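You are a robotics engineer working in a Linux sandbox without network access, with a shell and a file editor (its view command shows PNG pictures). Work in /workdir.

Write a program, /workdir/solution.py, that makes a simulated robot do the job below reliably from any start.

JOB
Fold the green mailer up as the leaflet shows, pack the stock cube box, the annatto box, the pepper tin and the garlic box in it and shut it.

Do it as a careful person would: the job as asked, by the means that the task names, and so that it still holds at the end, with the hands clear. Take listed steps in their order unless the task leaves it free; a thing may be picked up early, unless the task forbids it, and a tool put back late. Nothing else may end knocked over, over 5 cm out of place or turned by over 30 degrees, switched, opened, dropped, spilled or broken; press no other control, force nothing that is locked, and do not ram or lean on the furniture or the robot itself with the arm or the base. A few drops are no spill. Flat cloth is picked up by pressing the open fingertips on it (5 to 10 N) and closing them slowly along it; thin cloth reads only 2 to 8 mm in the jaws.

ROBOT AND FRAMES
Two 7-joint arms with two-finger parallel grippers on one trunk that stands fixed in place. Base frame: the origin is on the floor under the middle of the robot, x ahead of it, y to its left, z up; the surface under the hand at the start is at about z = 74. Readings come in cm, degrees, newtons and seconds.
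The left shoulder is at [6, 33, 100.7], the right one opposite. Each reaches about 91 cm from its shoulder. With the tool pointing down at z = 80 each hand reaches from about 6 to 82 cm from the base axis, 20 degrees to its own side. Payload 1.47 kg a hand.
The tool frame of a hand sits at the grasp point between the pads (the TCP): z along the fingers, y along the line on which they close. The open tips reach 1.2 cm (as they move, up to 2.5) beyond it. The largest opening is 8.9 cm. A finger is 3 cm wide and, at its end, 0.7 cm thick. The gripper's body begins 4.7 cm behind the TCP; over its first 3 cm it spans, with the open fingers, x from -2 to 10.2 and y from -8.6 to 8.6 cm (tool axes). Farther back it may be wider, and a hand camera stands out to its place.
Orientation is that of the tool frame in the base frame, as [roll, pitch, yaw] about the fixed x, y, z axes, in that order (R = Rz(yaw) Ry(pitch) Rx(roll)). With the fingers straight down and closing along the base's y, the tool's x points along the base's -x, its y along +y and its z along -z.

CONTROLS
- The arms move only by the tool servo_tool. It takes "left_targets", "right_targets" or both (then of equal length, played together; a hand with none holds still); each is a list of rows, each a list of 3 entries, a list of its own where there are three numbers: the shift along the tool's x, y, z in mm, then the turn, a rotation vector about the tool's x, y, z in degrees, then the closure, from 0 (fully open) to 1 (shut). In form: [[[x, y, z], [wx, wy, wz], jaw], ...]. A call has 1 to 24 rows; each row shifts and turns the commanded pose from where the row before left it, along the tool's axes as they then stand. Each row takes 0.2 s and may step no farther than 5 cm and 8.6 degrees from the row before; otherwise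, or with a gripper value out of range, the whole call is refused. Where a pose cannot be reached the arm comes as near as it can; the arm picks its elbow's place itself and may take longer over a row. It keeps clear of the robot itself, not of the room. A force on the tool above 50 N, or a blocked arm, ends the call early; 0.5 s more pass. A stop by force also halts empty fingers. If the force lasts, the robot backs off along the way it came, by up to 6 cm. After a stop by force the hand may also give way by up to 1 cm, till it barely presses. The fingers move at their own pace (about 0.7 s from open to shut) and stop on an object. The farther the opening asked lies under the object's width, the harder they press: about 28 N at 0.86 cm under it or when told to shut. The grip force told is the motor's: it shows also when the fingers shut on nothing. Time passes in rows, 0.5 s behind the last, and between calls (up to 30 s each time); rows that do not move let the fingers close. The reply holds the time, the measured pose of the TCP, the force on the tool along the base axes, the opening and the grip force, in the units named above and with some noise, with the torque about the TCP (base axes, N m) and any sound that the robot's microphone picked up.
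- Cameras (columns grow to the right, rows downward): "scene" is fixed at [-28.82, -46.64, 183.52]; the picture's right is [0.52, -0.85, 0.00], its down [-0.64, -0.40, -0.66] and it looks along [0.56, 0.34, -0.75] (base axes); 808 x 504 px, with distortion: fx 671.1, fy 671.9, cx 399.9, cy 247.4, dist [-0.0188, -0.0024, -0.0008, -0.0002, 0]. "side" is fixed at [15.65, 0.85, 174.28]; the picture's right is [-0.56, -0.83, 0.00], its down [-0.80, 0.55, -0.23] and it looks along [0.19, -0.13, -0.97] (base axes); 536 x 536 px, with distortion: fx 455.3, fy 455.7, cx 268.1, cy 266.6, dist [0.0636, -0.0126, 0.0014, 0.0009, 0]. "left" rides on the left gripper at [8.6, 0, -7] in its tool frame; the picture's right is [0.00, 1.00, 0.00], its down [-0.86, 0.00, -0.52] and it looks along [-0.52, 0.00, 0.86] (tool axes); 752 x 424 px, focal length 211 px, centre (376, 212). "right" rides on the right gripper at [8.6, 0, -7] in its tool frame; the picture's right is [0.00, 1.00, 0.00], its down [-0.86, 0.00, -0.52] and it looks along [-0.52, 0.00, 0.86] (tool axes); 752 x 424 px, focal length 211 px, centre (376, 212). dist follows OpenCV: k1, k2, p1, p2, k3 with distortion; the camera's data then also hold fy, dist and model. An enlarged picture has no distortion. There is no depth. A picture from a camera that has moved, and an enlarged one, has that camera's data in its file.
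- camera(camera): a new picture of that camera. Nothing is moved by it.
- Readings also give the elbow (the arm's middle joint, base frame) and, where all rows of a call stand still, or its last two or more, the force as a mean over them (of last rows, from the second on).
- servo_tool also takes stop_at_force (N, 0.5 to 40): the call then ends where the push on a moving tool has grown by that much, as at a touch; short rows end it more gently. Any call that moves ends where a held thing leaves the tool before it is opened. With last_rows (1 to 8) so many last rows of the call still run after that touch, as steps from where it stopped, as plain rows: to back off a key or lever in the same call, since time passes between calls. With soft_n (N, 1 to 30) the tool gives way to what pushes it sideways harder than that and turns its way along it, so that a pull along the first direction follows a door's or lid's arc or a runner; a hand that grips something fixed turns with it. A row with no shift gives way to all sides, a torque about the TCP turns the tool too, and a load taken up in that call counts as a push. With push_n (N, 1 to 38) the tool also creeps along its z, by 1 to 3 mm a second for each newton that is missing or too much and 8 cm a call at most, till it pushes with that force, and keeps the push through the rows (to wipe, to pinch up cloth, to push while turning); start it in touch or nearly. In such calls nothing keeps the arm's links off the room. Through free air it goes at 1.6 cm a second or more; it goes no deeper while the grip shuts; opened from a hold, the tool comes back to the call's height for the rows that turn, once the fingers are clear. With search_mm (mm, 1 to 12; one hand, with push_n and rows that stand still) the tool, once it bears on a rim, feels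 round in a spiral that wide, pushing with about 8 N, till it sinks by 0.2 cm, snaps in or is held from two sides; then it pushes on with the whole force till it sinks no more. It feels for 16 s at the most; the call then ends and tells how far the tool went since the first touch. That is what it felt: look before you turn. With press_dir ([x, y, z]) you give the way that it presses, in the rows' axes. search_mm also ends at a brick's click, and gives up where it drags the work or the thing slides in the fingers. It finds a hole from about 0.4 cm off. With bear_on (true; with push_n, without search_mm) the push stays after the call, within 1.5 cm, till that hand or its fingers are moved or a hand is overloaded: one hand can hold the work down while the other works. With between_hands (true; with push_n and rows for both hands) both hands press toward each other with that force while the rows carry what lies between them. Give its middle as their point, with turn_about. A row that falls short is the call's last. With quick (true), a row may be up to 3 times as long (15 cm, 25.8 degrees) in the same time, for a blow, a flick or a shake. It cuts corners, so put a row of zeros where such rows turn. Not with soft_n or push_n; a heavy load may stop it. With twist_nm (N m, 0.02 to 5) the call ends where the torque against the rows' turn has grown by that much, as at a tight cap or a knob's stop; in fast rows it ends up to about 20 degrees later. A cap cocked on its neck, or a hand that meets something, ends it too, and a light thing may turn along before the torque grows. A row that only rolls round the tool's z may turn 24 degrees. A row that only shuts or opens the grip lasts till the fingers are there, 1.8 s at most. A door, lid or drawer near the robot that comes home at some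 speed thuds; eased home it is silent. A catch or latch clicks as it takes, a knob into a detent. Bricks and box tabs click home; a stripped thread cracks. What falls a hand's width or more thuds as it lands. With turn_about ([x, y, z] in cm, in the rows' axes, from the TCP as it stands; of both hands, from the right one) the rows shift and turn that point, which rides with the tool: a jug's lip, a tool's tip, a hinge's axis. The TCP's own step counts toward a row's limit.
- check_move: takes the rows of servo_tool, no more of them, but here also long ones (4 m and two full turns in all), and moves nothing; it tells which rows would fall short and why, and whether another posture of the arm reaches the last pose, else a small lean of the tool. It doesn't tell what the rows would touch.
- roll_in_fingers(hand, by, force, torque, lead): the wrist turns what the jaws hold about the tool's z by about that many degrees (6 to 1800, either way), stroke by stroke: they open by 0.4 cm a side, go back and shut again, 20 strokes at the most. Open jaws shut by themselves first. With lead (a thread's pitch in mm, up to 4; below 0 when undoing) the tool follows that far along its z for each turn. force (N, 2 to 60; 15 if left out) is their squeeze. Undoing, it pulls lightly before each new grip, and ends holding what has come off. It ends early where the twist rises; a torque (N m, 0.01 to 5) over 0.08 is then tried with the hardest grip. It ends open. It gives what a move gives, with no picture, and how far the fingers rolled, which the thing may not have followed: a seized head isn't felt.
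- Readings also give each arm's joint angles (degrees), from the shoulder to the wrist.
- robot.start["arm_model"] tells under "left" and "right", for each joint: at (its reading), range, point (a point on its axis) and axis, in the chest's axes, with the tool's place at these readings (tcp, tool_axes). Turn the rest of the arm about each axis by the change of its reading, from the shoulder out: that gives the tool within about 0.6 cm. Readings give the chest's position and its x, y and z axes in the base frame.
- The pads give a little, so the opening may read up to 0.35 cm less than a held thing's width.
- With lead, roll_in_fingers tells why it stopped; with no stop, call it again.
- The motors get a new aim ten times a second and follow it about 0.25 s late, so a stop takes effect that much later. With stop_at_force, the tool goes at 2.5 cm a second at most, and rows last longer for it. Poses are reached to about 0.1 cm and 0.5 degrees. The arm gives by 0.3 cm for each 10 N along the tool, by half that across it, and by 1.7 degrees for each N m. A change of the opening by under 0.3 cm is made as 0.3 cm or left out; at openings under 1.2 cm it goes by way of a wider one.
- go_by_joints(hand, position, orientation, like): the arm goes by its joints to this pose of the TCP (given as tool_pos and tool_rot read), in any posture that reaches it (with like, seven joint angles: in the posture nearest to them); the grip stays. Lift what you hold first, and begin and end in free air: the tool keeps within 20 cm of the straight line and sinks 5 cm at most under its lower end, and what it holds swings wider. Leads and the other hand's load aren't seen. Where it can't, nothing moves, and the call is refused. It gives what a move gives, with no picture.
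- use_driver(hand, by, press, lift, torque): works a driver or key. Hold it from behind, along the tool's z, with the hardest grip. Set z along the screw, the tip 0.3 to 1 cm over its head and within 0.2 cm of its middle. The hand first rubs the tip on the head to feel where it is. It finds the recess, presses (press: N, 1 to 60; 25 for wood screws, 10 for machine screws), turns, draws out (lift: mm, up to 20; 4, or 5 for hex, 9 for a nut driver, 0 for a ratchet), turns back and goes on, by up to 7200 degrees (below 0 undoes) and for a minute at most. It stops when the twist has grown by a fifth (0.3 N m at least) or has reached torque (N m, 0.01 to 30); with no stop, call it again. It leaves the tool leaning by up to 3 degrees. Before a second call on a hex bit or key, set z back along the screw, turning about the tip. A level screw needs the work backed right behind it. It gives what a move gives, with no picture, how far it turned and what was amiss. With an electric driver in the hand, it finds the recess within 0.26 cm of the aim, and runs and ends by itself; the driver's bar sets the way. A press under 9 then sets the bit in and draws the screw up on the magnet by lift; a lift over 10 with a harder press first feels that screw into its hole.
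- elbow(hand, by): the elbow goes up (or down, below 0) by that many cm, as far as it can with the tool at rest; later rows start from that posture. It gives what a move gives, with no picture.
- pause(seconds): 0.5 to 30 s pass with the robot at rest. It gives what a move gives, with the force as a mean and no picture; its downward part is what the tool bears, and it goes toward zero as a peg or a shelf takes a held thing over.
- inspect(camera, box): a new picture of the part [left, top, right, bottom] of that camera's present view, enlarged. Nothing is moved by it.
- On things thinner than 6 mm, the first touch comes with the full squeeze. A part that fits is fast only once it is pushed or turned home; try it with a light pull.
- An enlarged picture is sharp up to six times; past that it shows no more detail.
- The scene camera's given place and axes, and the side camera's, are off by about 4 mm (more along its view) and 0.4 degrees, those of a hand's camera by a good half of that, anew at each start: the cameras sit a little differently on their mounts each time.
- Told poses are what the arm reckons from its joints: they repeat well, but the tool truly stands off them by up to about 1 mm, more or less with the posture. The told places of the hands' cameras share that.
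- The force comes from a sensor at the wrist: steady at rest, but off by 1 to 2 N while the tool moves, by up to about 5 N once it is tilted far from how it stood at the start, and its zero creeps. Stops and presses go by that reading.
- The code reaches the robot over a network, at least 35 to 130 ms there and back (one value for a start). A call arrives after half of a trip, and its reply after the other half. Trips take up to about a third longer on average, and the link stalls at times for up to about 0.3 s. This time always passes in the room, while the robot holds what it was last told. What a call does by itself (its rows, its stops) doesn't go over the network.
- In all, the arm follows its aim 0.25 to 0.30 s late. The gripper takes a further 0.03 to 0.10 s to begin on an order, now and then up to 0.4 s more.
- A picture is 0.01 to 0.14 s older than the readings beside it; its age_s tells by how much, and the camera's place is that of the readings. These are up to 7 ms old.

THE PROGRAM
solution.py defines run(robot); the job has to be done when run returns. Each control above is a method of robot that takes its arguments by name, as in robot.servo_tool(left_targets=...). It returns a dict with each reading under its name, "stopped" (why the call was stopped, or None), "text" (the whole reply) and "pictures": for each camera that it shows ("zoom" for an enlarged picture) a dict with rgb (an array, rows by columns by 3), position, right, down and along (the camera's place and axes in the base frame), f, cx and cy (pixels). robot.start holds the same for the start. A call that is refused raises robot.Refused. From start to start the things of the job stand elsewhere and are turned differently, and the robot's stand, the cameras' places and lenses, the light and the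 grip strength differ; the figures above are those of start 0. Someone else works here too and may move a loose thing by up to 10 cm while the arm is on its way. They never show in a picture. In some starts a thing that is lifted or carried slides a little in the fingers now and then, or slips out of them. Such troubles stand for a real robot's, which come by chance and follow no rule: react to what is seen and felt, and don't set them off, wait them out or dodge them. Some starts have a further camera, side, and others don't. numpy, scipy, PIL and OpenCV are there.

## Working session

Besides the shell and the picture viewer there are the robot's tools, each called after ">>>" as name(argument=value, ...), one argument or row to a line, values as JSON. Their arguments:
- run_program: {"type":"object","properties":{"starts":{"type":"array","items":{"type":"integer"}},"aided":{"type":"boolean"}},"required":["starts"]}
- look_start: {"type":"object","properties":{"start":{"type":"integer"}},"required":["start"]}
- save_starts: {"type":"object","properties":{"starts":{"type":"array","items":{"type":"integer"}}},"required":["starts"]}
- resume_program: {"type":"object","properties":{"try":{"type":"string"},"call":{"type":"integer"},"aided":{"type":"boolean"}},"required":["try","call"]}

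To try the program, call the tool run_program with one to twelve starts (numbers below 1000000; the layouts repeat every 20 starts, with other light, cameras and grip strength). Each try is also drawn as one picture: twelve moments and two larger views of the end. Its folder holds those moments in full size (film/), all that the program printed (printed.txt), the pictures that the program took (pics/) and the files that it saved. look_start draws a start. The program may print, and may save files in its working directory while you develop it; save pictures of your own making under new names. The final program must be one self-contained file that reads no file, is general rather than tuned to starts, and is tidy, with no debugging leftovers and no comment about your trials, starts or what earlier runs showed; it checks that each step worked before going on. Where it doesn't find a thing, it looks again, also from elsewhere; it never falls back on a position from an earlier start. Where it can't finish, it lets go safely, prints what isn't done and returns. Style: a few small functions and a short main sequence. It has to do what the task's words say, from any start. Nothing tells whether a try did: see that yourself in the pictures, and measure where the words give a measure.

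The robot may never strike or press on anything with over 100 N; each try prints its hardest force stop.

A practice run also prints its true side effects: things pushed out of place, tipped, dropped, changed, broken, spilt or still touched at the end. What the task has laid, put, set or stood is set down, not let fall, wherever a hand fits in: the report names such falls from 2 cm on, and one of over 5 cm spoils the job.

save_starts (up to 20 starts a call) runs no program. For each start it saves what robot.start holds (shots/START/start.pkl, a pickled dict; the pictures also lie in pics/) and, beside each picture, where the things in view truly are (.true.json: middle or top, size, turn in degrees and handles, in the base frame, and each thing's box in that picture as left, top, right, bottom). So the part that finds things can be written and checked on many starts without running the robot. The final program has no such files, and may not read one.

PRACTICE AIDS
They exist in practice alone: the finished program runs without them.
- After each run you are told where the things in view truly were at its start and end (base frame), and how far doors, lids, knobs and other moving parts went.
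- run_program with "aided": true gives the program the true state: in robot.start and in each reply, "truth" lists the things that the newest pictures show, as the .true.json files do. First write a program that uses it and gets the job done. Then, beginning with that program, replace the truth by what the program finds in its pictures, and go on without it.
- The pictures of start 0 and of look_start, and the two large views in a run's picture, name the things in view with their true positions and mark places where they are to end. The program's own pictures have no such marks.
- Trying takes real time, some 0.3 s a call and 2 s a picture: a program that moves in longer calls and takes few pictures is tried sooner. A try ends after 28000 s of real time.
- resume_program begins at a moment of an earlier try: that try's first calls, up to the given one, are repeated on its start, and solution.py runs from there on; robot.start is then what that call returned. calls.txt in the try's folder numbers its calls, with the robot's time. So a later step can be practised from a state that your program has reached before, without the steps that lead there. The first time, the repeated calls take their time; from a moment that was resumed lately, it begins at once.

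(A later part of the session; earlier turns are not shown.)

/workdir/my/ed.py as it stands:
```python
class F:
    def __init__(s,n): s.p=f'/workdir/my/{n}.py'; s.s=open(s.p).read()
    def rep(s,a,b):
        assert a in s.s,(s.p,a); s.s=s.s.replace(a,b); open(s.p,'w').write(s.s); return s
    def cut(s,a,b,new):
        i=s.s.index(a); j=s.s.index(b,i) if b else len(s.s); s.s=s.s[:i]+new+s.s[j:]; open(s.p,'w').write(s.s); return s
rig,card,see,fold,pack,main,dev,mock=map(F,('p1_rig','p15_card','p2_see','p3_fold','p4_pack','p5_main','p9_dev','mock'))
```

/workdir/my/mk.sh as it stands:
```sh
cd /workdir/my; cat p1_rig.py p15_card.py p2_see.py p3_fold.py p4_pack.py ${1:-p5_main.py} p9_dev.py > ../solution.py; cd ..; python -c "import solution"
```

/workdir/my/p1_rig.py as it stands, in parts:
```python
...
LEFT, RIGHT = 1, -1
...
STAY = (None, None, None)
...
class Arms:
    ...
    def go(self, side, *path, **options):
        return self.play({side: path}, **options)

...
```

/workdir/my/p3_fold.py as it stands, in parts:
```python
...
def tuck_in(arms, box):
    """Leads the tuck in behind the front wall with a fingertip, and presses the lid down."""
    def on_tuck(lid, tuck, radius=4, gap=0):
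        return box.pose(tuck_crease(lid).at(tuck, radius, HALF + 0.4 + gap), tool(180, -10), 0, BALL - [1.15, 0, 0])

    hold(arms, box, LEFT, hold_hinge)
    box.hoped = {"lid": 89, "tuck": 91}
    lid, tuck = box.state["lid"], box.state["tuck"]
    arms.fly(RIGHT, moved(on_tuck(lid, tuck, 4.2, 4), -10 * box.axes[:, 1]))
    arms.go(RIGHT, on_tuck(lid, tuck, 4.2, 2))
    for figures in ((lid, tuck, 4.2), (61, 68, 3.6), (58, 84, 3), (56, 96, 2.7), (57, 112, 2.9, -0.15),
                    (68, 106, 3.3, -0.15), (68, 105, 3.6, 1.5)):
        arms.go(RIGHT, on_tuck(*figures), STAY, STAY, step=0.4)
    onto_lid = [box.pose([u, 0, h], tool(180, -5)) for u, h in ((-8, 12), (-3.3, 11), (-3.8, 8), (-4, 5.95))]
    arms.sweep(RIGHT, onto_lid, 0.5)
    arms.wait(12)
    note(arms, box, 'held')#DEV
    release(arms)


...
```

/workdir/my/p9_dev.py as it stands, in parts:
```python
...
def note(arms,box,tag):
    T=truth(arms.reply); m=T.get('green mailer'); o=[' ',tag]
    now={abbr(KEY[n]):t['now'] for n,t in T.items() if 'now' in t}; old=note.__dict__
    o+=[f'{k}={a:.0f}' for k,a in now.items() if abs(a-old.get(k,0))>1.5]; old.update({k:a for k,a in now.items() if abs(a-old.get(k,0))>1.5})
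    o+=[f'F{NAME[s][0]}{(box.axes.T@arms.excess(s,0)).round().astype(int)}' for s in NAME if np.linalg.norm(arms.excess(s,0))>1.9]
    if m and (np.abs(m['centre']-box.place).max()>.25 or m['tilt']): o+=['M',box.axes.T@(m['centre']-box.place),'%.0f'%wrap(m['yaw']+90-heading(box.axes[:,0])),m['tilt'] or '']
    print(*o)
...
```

```bash
cd /workdir && cat my/p2_see.py; ls runs/069_start107/pics | grep png | tail -40 | tr '\n' ' '
```

```text
# -------------------- Seeing the mailer

def rim(outline, spacing):
    """Points along a flat outline, and the outward direction at each."""
    points, ways = [], []
    for a, b in zip(outline, np.roll(outline, -1, 0)):
        length = np.linalg.norm(b - a)
        way, count = np.cross(b - a, UP) / length, round(length / spacing)
        points += [a + (b - a) * (k + 0.5) / count for k in range(count)]
        ways += [way * np.sign(way @ (a - outline.mean(0)))] * count
    return np.array(points), np.array(ways)


RIMS = {name: rim(outline, 0.8) for name, (_, _, outline) in PANELS.items()}
PRINT = rim(np.array([(12.2, 7.2, 0), (20.65, 7.2, 0), (20.65, -7.2, 0), (12.2, -7.2, 0)]), 0.8)  # on the lid
PLACE = {"x": 3, "y": 3, "heading": 10}  # how far a fit may expect each to be off


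class Mailer:
    """What is known of the mailer: its place, the angles of its creases and the errors of the cameras' mounts."""

    def __init__(self):
        self.state = dict.fromkeys([*PLACE, *PANELS], 0.0)
        self.loose = ["back", "front", "lid"]  # the panels that any step may move
        self.hoped = {}  # the angles that the present step aims at
        self.home = None  # where the blank lay

    @property
    def place(self):
        return np.array([self.state["x"], self.state["y"], TABLE])

    @property
    def axes(self):
        return turn(UP, self.state["heading"])

    def pose(self, point, axes, width=0, at=None):
        """The hand's pose in the base frame, with its tip or another of its points at a point of the mailer."""
        axes = self.axes @ axes
        return self.place + self.axes @ point - axes @ (tip(width) if at is None else at), axes, width

    def settle(self, angles):
        """Notes panels that are now locked at the given angles."""
        self.state.update(angles)
        self.loose = [name for name in self.loose if name not in angles]


class View:
    """A picture, with how green each pixel is, how well lit, and how much redder and yellower than the table."""

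    def __init__(self, camera, picture):
        self.camera, self.picture = camera, picture
        self.rgb = cv2.GaussianBlur(picture["rgb"].astype(np.float32), (0, 0), 0.7)
        red, green, blue = cv2.split(self.rgb)
        self.excess = np.minimum(green - red, 1.5 * (green - blue))
        ratio = self.excess / (green + 10)
        self.green = np.clip(1.6 * ratio / np.median(np.r_[ratio[ratio > 0.13], 0.3]) - 0.2, 0, 1)
        self.lit = np.clip(self.rgb.max(2) / 15 - 2.5, 0, 1)
        tint = -np.diff(np.log(self.rgb + 15), axis=2)
        grey = (np.abs(tint) < 0.13).all(2) & (green > 80)
        self.tint = tint - np.median(np.r_[tint[grey], [[0, 0]]], axis=0)

    def lens(self, state):
        error = np.array([state.get((self.camera, k), 0) for k in range(6)])
        axes = np.array([self.picture[way] for way in ("right", "down", "along")]).T
        return self.picture["position"] + axes @ error[:3], axes @ turn(error[3:], 1)

    def pixels(self, points, state):
        place, axes = self.lens(state)
        rays = (points - place) @ axes
        middle = [self.picture["cx"] - 0.5, self.picture["cy"] - 0.5]
        return self.picture["f"] * rays[..., :2] / np.maximum(rays[..., 2:], 0.1) + middle


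def sample(image, pixels):
    return cv2.remap(image, pixels.astype(np.float32), None, cv2.INTER_LINEAR, borderMode=cv2.BORDER_REPLICATE)


def rims(state, view):
    """Points on the rims of the faces turned to a camera and on the lid's print, with their ways out and up."""
    frames, spin, place = folded(state), turn(UP, state["heading"]), np.array([state["x"], state["y"], TABLE])
    frames = {name: (spin @ axes, spin @ shift + place) for name, (axes, shift) in frames.items()}
    eye, parts = view.lens(state)[0], []
    for name, (flat, out) in [*RIMS.items(), ("lid", PRINT)]:
        axes, shift = frames[name]
        up = np.where(flat[:, 2:], np.sign((eye - shift) @ axes[:, 2] - HALF), -1) * UP
        parts.append(np.array([flat + flat[:, 2:] * up + shift @ axes, out, up]) @ axes.T)
    return *np.concatenate(parts, 1), frames


def edges(state, view):
    """The rims in a picture: their pixels, ways out and widths, and which lie against the room or against card."""
    points, ways, ups, frames = rims(state, view)
    eye, pixels = view.lens(state)[0], view.pixels(points, state)
    out, along, under = (view.pixels(points + HALF * way, state) - pixels for way in (ways, np.cross(ways, ups), -ups))
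    across = along[:, ::-1] * [1, -1] / (np.linalg.norm(along, axis=1, keepdims=True) + 1e-9)
    out = across * np.sign((across * out).sum(1, keepdims=True))
    sight, card = ((pixels > 0) & (pixels < view.green.shape[::-1])).all(1), np.zeros(view.green.shape, np.uint8)
    for name, (_, _, outline) in PANELS.items():
        axes, shift = frames[name]
        cv2.fillPoly(card, [np.int32(view.pixels(outline @ axes.T + shift, state).round())], 1)
        start, ends = (eye - shift) @ axes - HALF * UP, (points - shift) @ axes - HALF * UP
        through = start + (ends - start) * (start[2] / (start[2] - ends[:, 2:] + 1e-9))
        inside = ((through > outline.min(0)) & (through < outline.max(0)))[:, :2].all(1)
        sight &= ~(inside & (start[2] * ends[:, 2] < 0))
    backed = sample(card, (pixels + 2.5 * out)[None])[0] > 0
    return pixels, out, (under * out).sum(1), sight & ~backed, sight & backed


def match(state, view, reach):
    """For each point of the rims: where its edge or line is in a picture, how clearly, and whether it is missing."""
    pixels, out, width, free, backed = edges(state, view)
    printed = np.arange(len(pixels)) >= len(pixels) - len(PRINT[0])
    offsets = np.arange(-reach - 2.5, reach + 2.6, 0.5)
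    lines = pixels[:, None] + (offsets + (width * backed * ~printed)[:, None])[..., None] * out[:, None]
    green, excess = sample(view.green, lines), np.maximum(sample(view.excess, lines), 0)
    edge, line = green[:, 2:-8] - green[:, 8:-2], np.minimum(green[:, :-10], green[:, 10:]) - green[:, 5:-5]
    offsets, lined = offsets[5:-5], backed & (printed | (width > 0.2))
    signal = (free[:, None] * (edge - 0.25) + lined[:, None] * (line - 0.1)) * (1 - (offsets / (reach + 1)) ** 2)
    weight = np.maximum(np.where(free[:, None], excess[:, 4:-6] - excess[:, 6:-4], line), 1e-6) ** 2
    weight *= np.abs(offsets - offsets[signal.argmax(1), None]) < 1.6
    offset = weight @ offsets / weight.sum(1)
    found, clear = pixels + offset[:, None] * out, np.maximum(signal.max(1), 0)
    seen = np.flatnonzero(clear)
    rivals = (cdist(found[seen], found[seen]) < 4) & (out[seen] @ out[seen].T > 0.7)
    claim = np.exp(-2 * np.abs(offset[seen]))
    clear[seen] *= claim / (rivals @ claim)  # rims that meet the same edge share it
    return found, out, clear, (1 - green.max(1)) * sample(view.lit, lines).mean(1) * (free | backed)


def merit(state, views, reach=3):
    return sum(clear.sum() - 0.5 * missing.sum() for *_, clear, missing in (match(state, v, reach) for v in views))


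def refine(state, views, spreads):
    """Fits the named values to the edges in the pictures by robust least squares."""
    first, spread = np.array([state.get(key, 0) for key in spreads]), np.array(list(spreads.values()))
    values = first.astype(float)
    for reach in (6, 4, 3, 2, 2):
        state = {**state, **dict(zip(spreads, values))}
        rows, misses = [np.diag(1 / spread)], [(first - values) / spread]
        for view in views:
            found, out, clear, _ = match(state, view, reach)
            pixels, *moves = (view.pixels(rims(near, view)[0], near)
                              for near in [state] + [{**state, key: state[key] + 0.01} for key in spreads])
            miss = ((found - pixels) * out).sum(1)
            weight = clear / np.hypot(1, 3 * miss / reach)
            rows.append((((moves - pixels) * out).sum(2) * 100 * weight).T)
            misses.append(miss * weight)
        values += np.linalg.lstsq(np.concatenate(rows), np.concatenate(misses), rcond=None)[0]
    return {**state, **dict(zip(spreads, values))}


def search(state, maps, inside, outside, span, swing, step):
    """The place near a given one where some points fall on a colour and others beside it, and how well they do."""
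    grid = np.arange(-span, span + step / 2, step)
    places = np.array([(state["x"] + x, state["y"] + y, TABLE) for x in grid for y in grid])
    pace = np.degrees(step / np.linalg.norm(inside[:, :2], axis=1).mean())
    best = -1, state
    for angle in state["heading"] + pace * np.arange(-(swing // pace), swing // pace + 1):
        on, off = (np.mean([sample(colour, view.pixels(places[:, None] + points @ turn(UP, angle).T, state)).mean(1)
                            for view, colour in maps], 0) for points in (inside, outside))
        k = np.argmax(on - off)
        if on[k] - off[k] > best[0]:
            best = on[k] - off[k], {**state, "x": places[k, 0], "y": places[k, 1], "heading": wrap(angle)}
    return best


def relocate(state, views, span, swing):
    """Looks for the mailer, folded as it is, round about its last place."""
    frames = folded(state)
    for step in (2, 0.5):
        inside, outside = (np.concatenate([(flat + by * out)[::4] @ frames[name][0].T + frames[name][1]
                                           for name, (flat, out) in RIMS.items()]) for by in (-0.6 * step, 0.6 * step))
        state = search(state, [(view, view.green) for view in views], inside, outside, span, swing, step)[1]
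        span, swing = 2, 10
    return state


def survey(state, views, worked, loose):
    """Tries all angles for the panels that were worked on, and those near the last ones for the loose panels."""
    for name in dict.fromkeys([*loose, *worked]):
        step = 2.5 if name in ("back", "lid") else 5
        angles = [angle for angle in np.arange(-4 * step, 81 + 6 * step, step)
                  if name in worked or abs(angle - state[name]) < 18]
        state = max(({**state, name: angle} for angle in [state[name], *angles]),
                    key=lambda guess: merit(guess, views, 4) - 0.02 * abs(guess[name] - state[name]))
    return state


def park(arms, side, place, facing=0):
    """Lifts a hand to its own side of a place, which its camera then sees between the open fingers."""
    place = place + turn(UP, facing) @ [0, 21 * side, 0]
    goal = arms.handy(side, aloft((place, tool(facing + 90 * side), SPAN)))
    if np.abs(arms.aim[side][1] - goal[1]).max() > 0.2 or arms.aim[side][0][2] < ALOFT - 1:
        arms.swing(side, goal)
    arms.go(side, goal, STAY)


def snap(arms, camera):
    return View(camera, arms.call("camera", camera=camera)["pictures"][camera])


def look(arms, box):
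    """Measures the mailer anew with the cameras of the hands that are free."""
    views = []
    for side in sorted(NAME.keys() - arms.holds, key=lambda s: arms.aim[s][0][2]):
        for u in (6 + 3 * side, -8 + 3 * side):
            park(arms, side, box.place + u * box.axes[:, 0], box.state["heading"])
            views.append(snap(arms, NAME[side]))
    measure(box, views)
    return views


def measure(box, views):
    """Fits the mailer to the pictures, whether or not the last step worked and the mailer stayed in its place."""
    spreads = {**PLACE, **dict.fromkeys([*box.loose, *box.hoped], 4)}
    if len(views) > 2:
        spreads.update({(view.camera, k): 0.04 for view in views for k in (3, 4)})  # keeps the two cameras agreed
    guesses = [{**box.state, **box.hoped}] + [box.state] * bool(box.hoped)
    elsewhere = [relocate(guess, views, 12, 40) for guess in guesses]
    guesses += [guess for guess in elsewhere if any(abs(guess[k] - box.state[k]) > PLACE[k] / 3 for k in PLACE)]
    guesses += [survey(guess, views, box.hoped, box.loose) for guess in guesses]
    box.state = max((refine(guess, views, spreads) for guess in guesses), key=lambda state: merit(state, views))
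    box.hoped = {}


def find_mailer(arms, box):
    """Finds the flat blank, and learns from it how the hand cameras sit on their mounts."""
    for middle in ((42, 12), (50, 25), (50, -10)):
        for side in (LEFT, RIGHT)[::1 if middle[1] > 0 else -1]:
            park(arms, side, np.array([*middle, TABLE]))
        views = [snap(arms, camera) for camera in NAME.values()]
        box.state = refine(relocate({**box.state, "x": 44, "y": middle[1]}, views, 30, 180), views, PLACE)
        if merit(box.state, views) > 50:
            break
    else:
        raise Failed("the mailer was not found")
    for side in NAME:
        for u, v, h, camera in ((6, 8, 16, 90), (16, 17, 22, 20), (-3, 21, 29, 90)):
            arms.swing(side, box.pose([u, v * side, h], tool(camera * side), at=np.zeros(3)))
            arms.go(side, STAY)
            views.append(snap(arms, NAME[side]))
    mounts = {(camera, k): 0.25 for camera in NAME.values() for k in range(6)}
    box.state = refine(box.state, views, {**PLACE, **mounts})
    box.home = box.place


604_right.png 606_left.png 608_left.png 615_right.png 626_left.png 628_left.png 638_right.png 640_right.png 642_left.png 644_left.png 656_right.png 658_right.png 660_left.png 663_left.png 672_right.png 674_right.png 691_right.png 693_right.png 718_left.png 720_left.png 724_right.png 726_right.png 735_right.png 737_right.png 762_left.png 764_left.png 768_right.png 770_right.png 779_right.png 781_right.png 806_left.png 808_left.png 812_right.png 814_right.png 823_right.png 825_right.png 850_left.png 852_left.png 856_right.png 858_right.png 
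```

```bash
cd /workdir && cat > /tmp/mont.py <<'E'
import sys
from PIL import Image, ImageDraw
d=sys.argv[1]; names=sys.argv[3:]
ims=[]
for n in names:
    im=Image.open(f'{d}/pics/{n}.png').crop((276,150,476,350)).resize((400,400),Image.BICUBIC); ImageDraw.Draw(im).text((4,4),n,fill='yellow'); ims.append(im)
W=4; M=Image.new('RGB',(400*W,400*((len(ims)+W-1)//W)))
for i,im in enumerate(ims): M.paste(im,(400*(i%W),400*(i//W)))
M.save(sys.argv[2])
E
python /tmp/mont.py runs/069_start107 /tmp/m1.png 656_right 658_right 672_right 674_right 691_right 693_right 718_left 720_left 724_right 726_right 735_right 737_right; sed -n 590,680p runs/069_start107/calls.txt | awk '{printf "%s:%s:%s ", $1,$2,substr($4,1,2)}'
```

```text
590:1219.7:se 591:1225.1:se 592:1228.1:se 593:1236.7:pa 594:1239.5:se 595:1240.7:se 596:1244.5:go 597:1246.1:se 598:1246.2:ca 599:1248.7:se 600:1248.7:ca 601:1250.4:se 602:1250.5:ca 603:1252.0:se 604:1252.0:ca 605:1259.4:go 606:1261.2:se 607:1264.9:se 608:1265.9:se 609:1267.9:se 610:1269.7:se 611:1270.9:se 612:1272.4:se 613:1272.4:ca 614:1274.1:se 615:1274.2:ca 616:1281.1:go 617:1283.9:se 618:1287.5:se 619:1288.5:se 620:1289.6:se 621:1295.0:se 622:1296.4:se 623:1299.0:se 624:1302.3:se 625:1310.8:pa 626:1314.1:se 627:1317.1:se 628:1318.7:se 629:1324.3:go 630:1325.9:se 631:1326.0:ca 632:1328.5:se 633:1328.6:ca 634:1336.3:go 635:1338.3:se 636:1342.0:se 637:1343.0:se 638:1345.0:se 639:1348.0:se 640:1349.9:se 641:1351.5:se 642:1353.0:se 643:1354.7:se 644:1356.9:se 645:1358.9:se 646:1364.4:se 647:1367.6:se 648:1380.2:pa 649:1381.8:se 650:1383.4:se 651:1384.5:se 652:1385.5:se 653:1387.2:se 654:1388.8:se 655:1390.9:go 656:1392.4:se 657:1392.4:ca 658:1393.9:se 659:1394.0:ca 660:1395.5:se 661:1400.9:go 662:1402.5:se 663:1402.6:ca 664:1404.3:se 665:1404.3:ca 666:1409.8:go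 667:1411.7:se 668:1415.3:se 669:1416.3:se 670:1418.3:se 671:1419.5:se 672:1421.3:se 673:1423.0:se 674:1423.0:ca 675:1424.7:se 676:1424.8:ca 677:1430.8:go 678:1433.0:se 679:1436.6:se 680:1437.7:se 
```

View /tmp/m1.png

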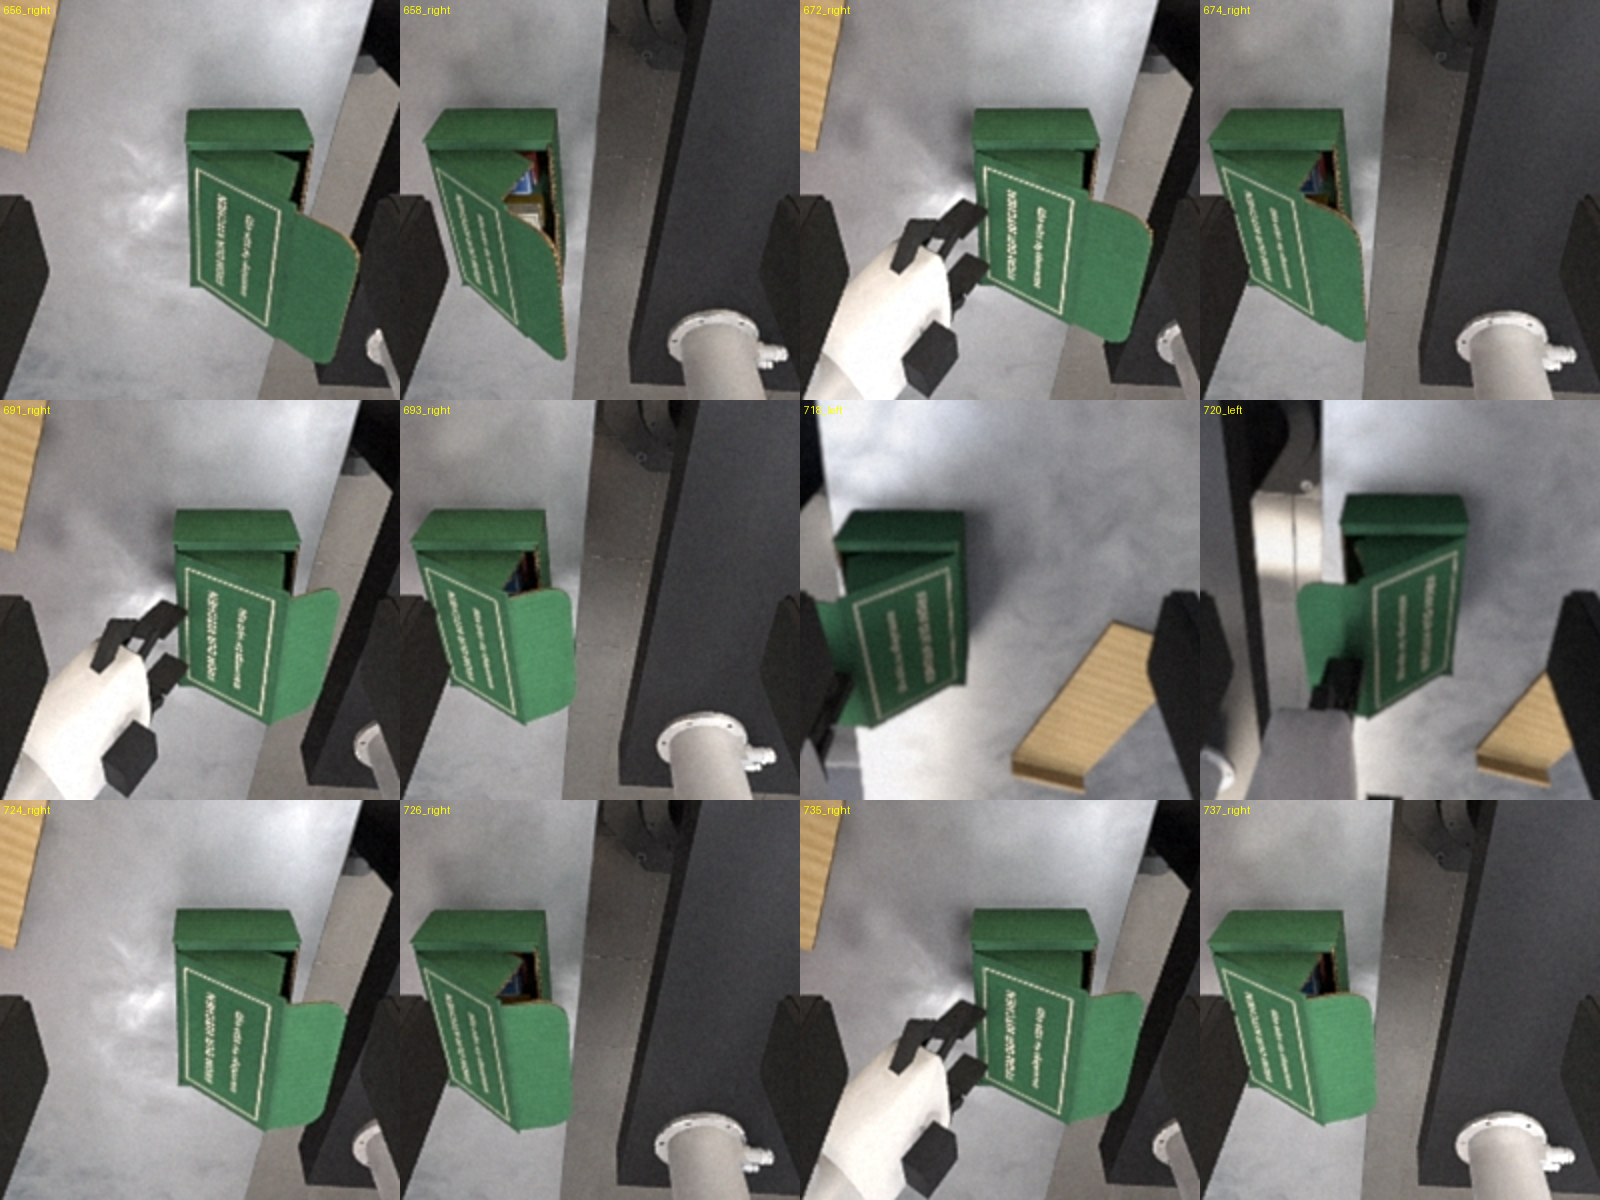

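```bash
cd /workdir/my && python - <<'E'
from ed import *
fold.rep("""        arms.go(RIGHT, on_tuck(*figures), STAY, STAY, step=0.4)
""","""        arms.go(RIGHT, on_tuck(*figures), STAY, STAY, step=0.4)
        note(arms, box, np.round(figures,1))#DEV
""")
E
cd ..; sh my/mk.sh; cat my/p4_pack.py
```

```text
# -------------------- Packing

class Item:
    """A thing to find by its size and by the ranges of its redness and yellowness."""

    def __init__(self, name, size, *tints):
        self.name, self.size, self.tints = name, size, np.array(tints)
        self.place = self.heading = None

    def outline(self):
        return rim(np.array([(1, 1, 0), (1, -1, 0), (-1, -1, 0), (-1, 1, 0)]) * self.size / 2, self.size[0] / 8)

    def distance(self, points):
        """How far points of the table, given as complex numbers, lie outside it."""
        local = (points - complex(*self.place[:2])) * np.exp(-1j * np.radians(self.heading))
        beyond = np.array([np.abs(local.real) - self.size[0] / 2, np.abs(local.imag) - self.size[1] / 2])
        return np.hypot(*np.maximum(beyond, 0)) + np.minimum(beyond.max(0), 0)

    def rings(self, levels):
        """Points just inside and just outside its outline, at the given heights."""
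        flat, out = self.outline()
        return [np.concatenate([flat + by * out + levels * UP for by in offsets])
                for offsets in ((-0.1, -0.3, -0.8), (0.2, 0.5, 0.9))]

    def fits(self, state, view, span):
        """Its best places in a picture: if only its top shows its colour, and if its sides do too."""
        colour = np.mean([((view.tint > low) & (view.tint < high)).all(2) for low, high in self.tints], 0)
        maps = [(view, cv2.morphologyEx(np.float32(colour * view.lit), cv2.MORPH_CLOSE, np.ones((3, 3), np.uint8)))]
        flat, out = self.outline()
        top = self.rings(self.size[2] + 0.3)
        state = search(state, maps, *top, span, 90, 0.7)[1]
        eye = (view.lens(state)[0] - [state["x"], state["y"], TABLE]) @ turn(UP, state["heading"])
        whole = self.rings(0.8 + self.size[2] * (((eye - flat) * out).sum(1, keepdims=True) < 0))
        return [search(state, maps, *rings, 1.5, 20, 0.15) for rings in (top, whole)]

    def locate(self, box, views, near, span):
        """Looks for it round about a place. True if one of the pictures shows it."""
        best = least = 0.45
        for view in views:
            for score, fit in self.fits({**box.state, "x": near[0], "y": near[1]}, view, span):
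                if score > best:
                    best, self.place, self.heading = score, np.array([fit["x"], fit["y"], TABLE]), fit["heading"]
        spot_note(self,best)#DEV
        return best > least


def find_items(arms, box):
    """Finds the board to the right of the mailer, and the things on it."""
    board = Item("seasoning board", (30, 12, 1), [(0.08, 0.15), (0.25, 0.45)])
    items = [Item("stock cube box", (6.6, 3.4, 1.7), [(-0.05, 0.5), (0.35, 3)]),
             Item("annatto box", (5.8, 3.6, 1.7), [(0.3, -0.2), (3, 0.24)]),
             Item("pepper tin", (5.4, 3.6, 1.6), [(-3, -3), (-0.04, -0.07)]),
             Item("garlic box", (6.2, 3.4, 1.6), [(-0.06, 0.035), (0.08, 0.17)], [(-0.06, -0.05), (0.08, 0.17)])]
    views = []
    for beside in ([10, -10, 0], [6, -24, 0], [20, -16, 0], [0, -4, 0]):
        park(arms, RIGHT, box.place + beside)
        views.append(snap(arms, "right"))
        if len(views) > 1 and board.locate(box, views, box.place + [10, -33, 0], 20) and all(
                item.locate(box, views, board.place, 15) for item in items):
            return board, items
    raise Failed("the things to pack were not found")


def best_spot(arms, box, things, width, depth):
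    """The place and heading at which both arms work best on a mailer of this half width, clear of the things."""
    x, y, angle = (grid.ravel() for grid in np.meshgrid(
        box.home[0] + np.arange(depth + 1), box.home[1] + np.arange(-16, 15), np.arange(-12, 33, 3)))
    border = rim(np.array([(6, width, 0), (6, -width, 0), (-6, -width, 0), (-6, width, 0)]), 1.5)[0] @ [1, 1j, 0]

    def points(part, *local):
        now = [box.state[key] + part * (goal - box.state[key]) for key, goal in zip(PLACE, (x, y, angle))]
        return (now[0] + 1j * now[1])[:, None] + np.exp(1j * np.radians(now[2]))[:, None] * np.array(local)

    def room(part):
        return np.min([thing.distance(points(part, *border, 12 - 8j)).min(1) for thing in things], 0)

    def short(by):
        return np.maximum(by, 0) ** 2

    cost = 0.02 * np.abs(points(1, 0) - points(0, 0))[:, 0] ** 2 + 10 * short(6 - room(1))
    cost += 1000 * short(np.minimum(room(0), 2.5) - np.min([room(part) for part in np.linspace(0.1, 1, 10)], 0))
    facing = 0
    for side in NAME:
        shoulder = complex(*arms.shoulder[side][:2])
        wrists = points(1, -7 + 20j * side, 7 + 20j * side, -1 + 30j * side, -10 + 13j * side, -3)
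        reach = np.abs(wrists - shoulder)
        cost += (short(25 - reach) * (width > 15) + short(reach - 65)).sum(1)
        facing += np.angle(points(1, 0)[:, 0] - shoulder, deg=True) / 2
    k = np.argmin(cost + 0.03 * (angle - facing) ** 2)
    return np.array([x[k], y[k], TABLE]), angle[k]


def shift_mailer(arms, box, things, way, width, depth):
    """Slides the mailer over the table to where the arms work best."""
    for _ in range(4):
        place, angle = best_spot(arms, box, things, width, depth)
        print('SPOT',box.place[:2],round(box.state['heading']),'->',place[:2],angle,*[((arms.shoulder[s]-place)@turn(UP,angle))[:2].round() for s in NAME])#DEV
        if np.linalg.norm(place - box.place) < 2.5 and abs(angle - box.state["heading"]) < 5:
            return
        hold(arms, box, RIGHT, way)
        grip, spins = arms.aim[RIGHT], [(t, turn(UP, t * (angle - box.state["heading"]))) for t in np.linspace(0, 1, 9)]
        arms.go(RIGHT, *[(box.place + t * (place - box.place) + spin @ (grip[0] - box.place), spin @ grip[1], None)
                         for t, spin in spins], step=1)
        box.state.update(x=place[0], y=place[1], heading=angle)
        release(arms)
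        look(arms, box)


def over(place, camera, h, width):
    """The hand's pose over a place on the table, leaning as it must to keep clear of the lid."""
    axes = turn(UP, camera) @ tool(0, 14)
    return place + h * UP - axes @ tip(3.5), axes, width


def lane(box, place):
    """The way that leads from a place, round the lid, to the right side of the mailer."""
    u, v, _ = (place - box.place) @ box.axes
    return place, box.place + box.axes @ [u, min(v, -24), 0], box.place + box.axes @ [0, -24, 0]


def grip_heading(arms, box, item):
    """Of the two ways to take a thing, the one that suits the wrist and keeps the camera off leaflet and lid."""
    bearing = heading(item.place - arms.shoulder[RIGHT])

    def cost(camera):
        way = turn(UP, camera) @ U
        reach = np.linalg.norm((item.place + 6 * way - arms.shoulder[RIGHT])[:2])
        leaflet = np.linalg.norm((item.place + 13 * way - box.home - 33 * U) / [1, 2.5, 1])
        lid = np.linalg.norm(item.place + 13 * way - box.place - 3 * box.axes[:, 0])
        return (max(24 - reach, reach - 64, 0) + max(abs(camera - bearing) - 165, 0) / 5 - camera / 360
                + 2 * max(14 - leaflet, 14 - lid, 0))

    return min((bearing + wrap(item.heading + flip - bearing - 22) + 22 for flip in (0, 180)), key=cost)


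def hover(arms, box, item, camera):
    """Looks at a thing from just above it, and from beside that if glare hides it. True if it is where it was."""
    seen, cameras = item.place, (camera, camera, np.clip(camera, -120, 190))
    way = [over(place, angle, 14, SPAN) for place, angle in zip(lane(box, seen), cameras)]
    arms.fly(RIGHT, way[2])
    arms.go(RIGHT, way[1], way[0], step=3)
    asides = [arms.handy(RIGHT, over(seen + box.axes @ by, camera, 10, SPAN)) for by in ([0, -7, 0], [-5, -11, 0])]
    for pose in (over(seen, camera, 7, SPAN), *asides):
        arms.go(RIGHT, pose, STAY, STAY, step=3)
        if found := item.locate(box, [snap(arms, "right")], seen, 11):
            break
    if found and np.linalg.norm(item.place - seen) < 2 and abs(wrap(item.heading - camera, 180)) < 15:
        return True
    arms.go(RIGHT, *way)
    if not found:
        seek(arms, box, item)
    return False


def seek(arms, box, item):
    """Looks from farther off, and from several sides, for a thing that is not where it was."""
    for aside in ([0, 19, 0], [-9, 12, 0], [6, 24, 0]):
        park(arms, RIGHT, item.place + aside)
        if item.locate(box, [snap(arms, "right")], item.place, 14):
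            return
    raise Failed(f"the {item.name} was not found")


def pick(arms, box, item, camera):
    """Takes a thing across its width, and brings it low over the table to the side of the mailer."""
    camera, width = camera + wrap(item.heading - camera, 180), item.size[1] + 2
    arms.go(RIGHT, over(item.place, camera, 7, width), over(item.place, camera, 4.5, width), STAY, STAY, step=1.5)
    if not arms.go(RIGHT, over(item.place, camera, 0.5, width), step=0.3, stop_at_force=4):
        arms.shift(RIGHT, 0.3 * UP)
    arms.go(RIGHT, (None, None, 0), STAY, STAY)
    print('   grip',arms.read(RIGHT,'gripper_width'),'%.1f'%(arms.aim[RIGHT][0][2]-76.4))#DEV
    arms.holds[RIGHT], arms.load = pick, item
    start, corner, beside = lane(box, item.place)
    carry(arms, over(start, camera, 4.2, 0), step=1)
    carry(arms, over(corner, camera, 4.2, 0))
    for angle in np.linspace(np.clip(camera, -120, 190), box.state["heading"] + 180, 3):
        carry(arms, over(beside, angle, 4.2, 0))


def carry(arms, *path, step=2.5, **options):
    """Moves the right hand, and checks that it still holds its load."""
    arms.go(RIGHT, *path, step=step, **options)
    if abs(arms.read(RIGHT, "gripper_width") - arms.load.size[1]) > 0.8:
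        raise Failed(f"the {arms.load.name} does not sit in the hand")


def set_down(arms):
    """Lowers the hand until its load touches, and opens it."""
    item, width = arms.load, arms.read(RIGHT, "gripper_width")
    tips = arms.aim[RIGHT][0] + arms.aim[RIGHT][1] @ tip()
    item.place, arms.load, arms.holds = np.array([*tips[:2], TABLE]), None, {}
    item.heading = heading(arms.aim[RIGHT][1][:, 0])
    if width > 1:
        arms.shift(RIGHT, (TABLE + 0.3 - tips[2]) * UP, step=0.3, stop_at_force=3.5)
        print('set %.1f'%(arms.aim[RIGHT][0][2]-76.4))#DEV
        arms.go(RIGHT, (None, None, width + 1.2), STAY, STAY, STAY)


def put_in(arms, box, board, item, v):
    """Carries a thing into the mailer, passing in front of the wing."""
    shift_mailer(arms, box, [board, item], take_side, 13, 3)
    camera = grip_heading(arms, box, item)
    if not hover(arms, box, item, camera):
        raise Failed(f"the {item.name} is not where it was")
    try:
        pick(arms, box, item, camera)
        look(arms, box)
        path = [box.pose(point, tool(180, -14)) for point in (
            (-3.8, -15, 4.2), (-3.8, -13.5, 8), (-3.8, v, 8), (0.2, v, 8), (0.2, v, 5))]
        carry(arms, STAY)
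        carry(arms, *path)
    finally:
        if arms.load:
            set_down(arms)
    arms.go(RIGHT, *[(place, None, None) for place, _, _ in path[3:1:-1]], step=1.5)
```

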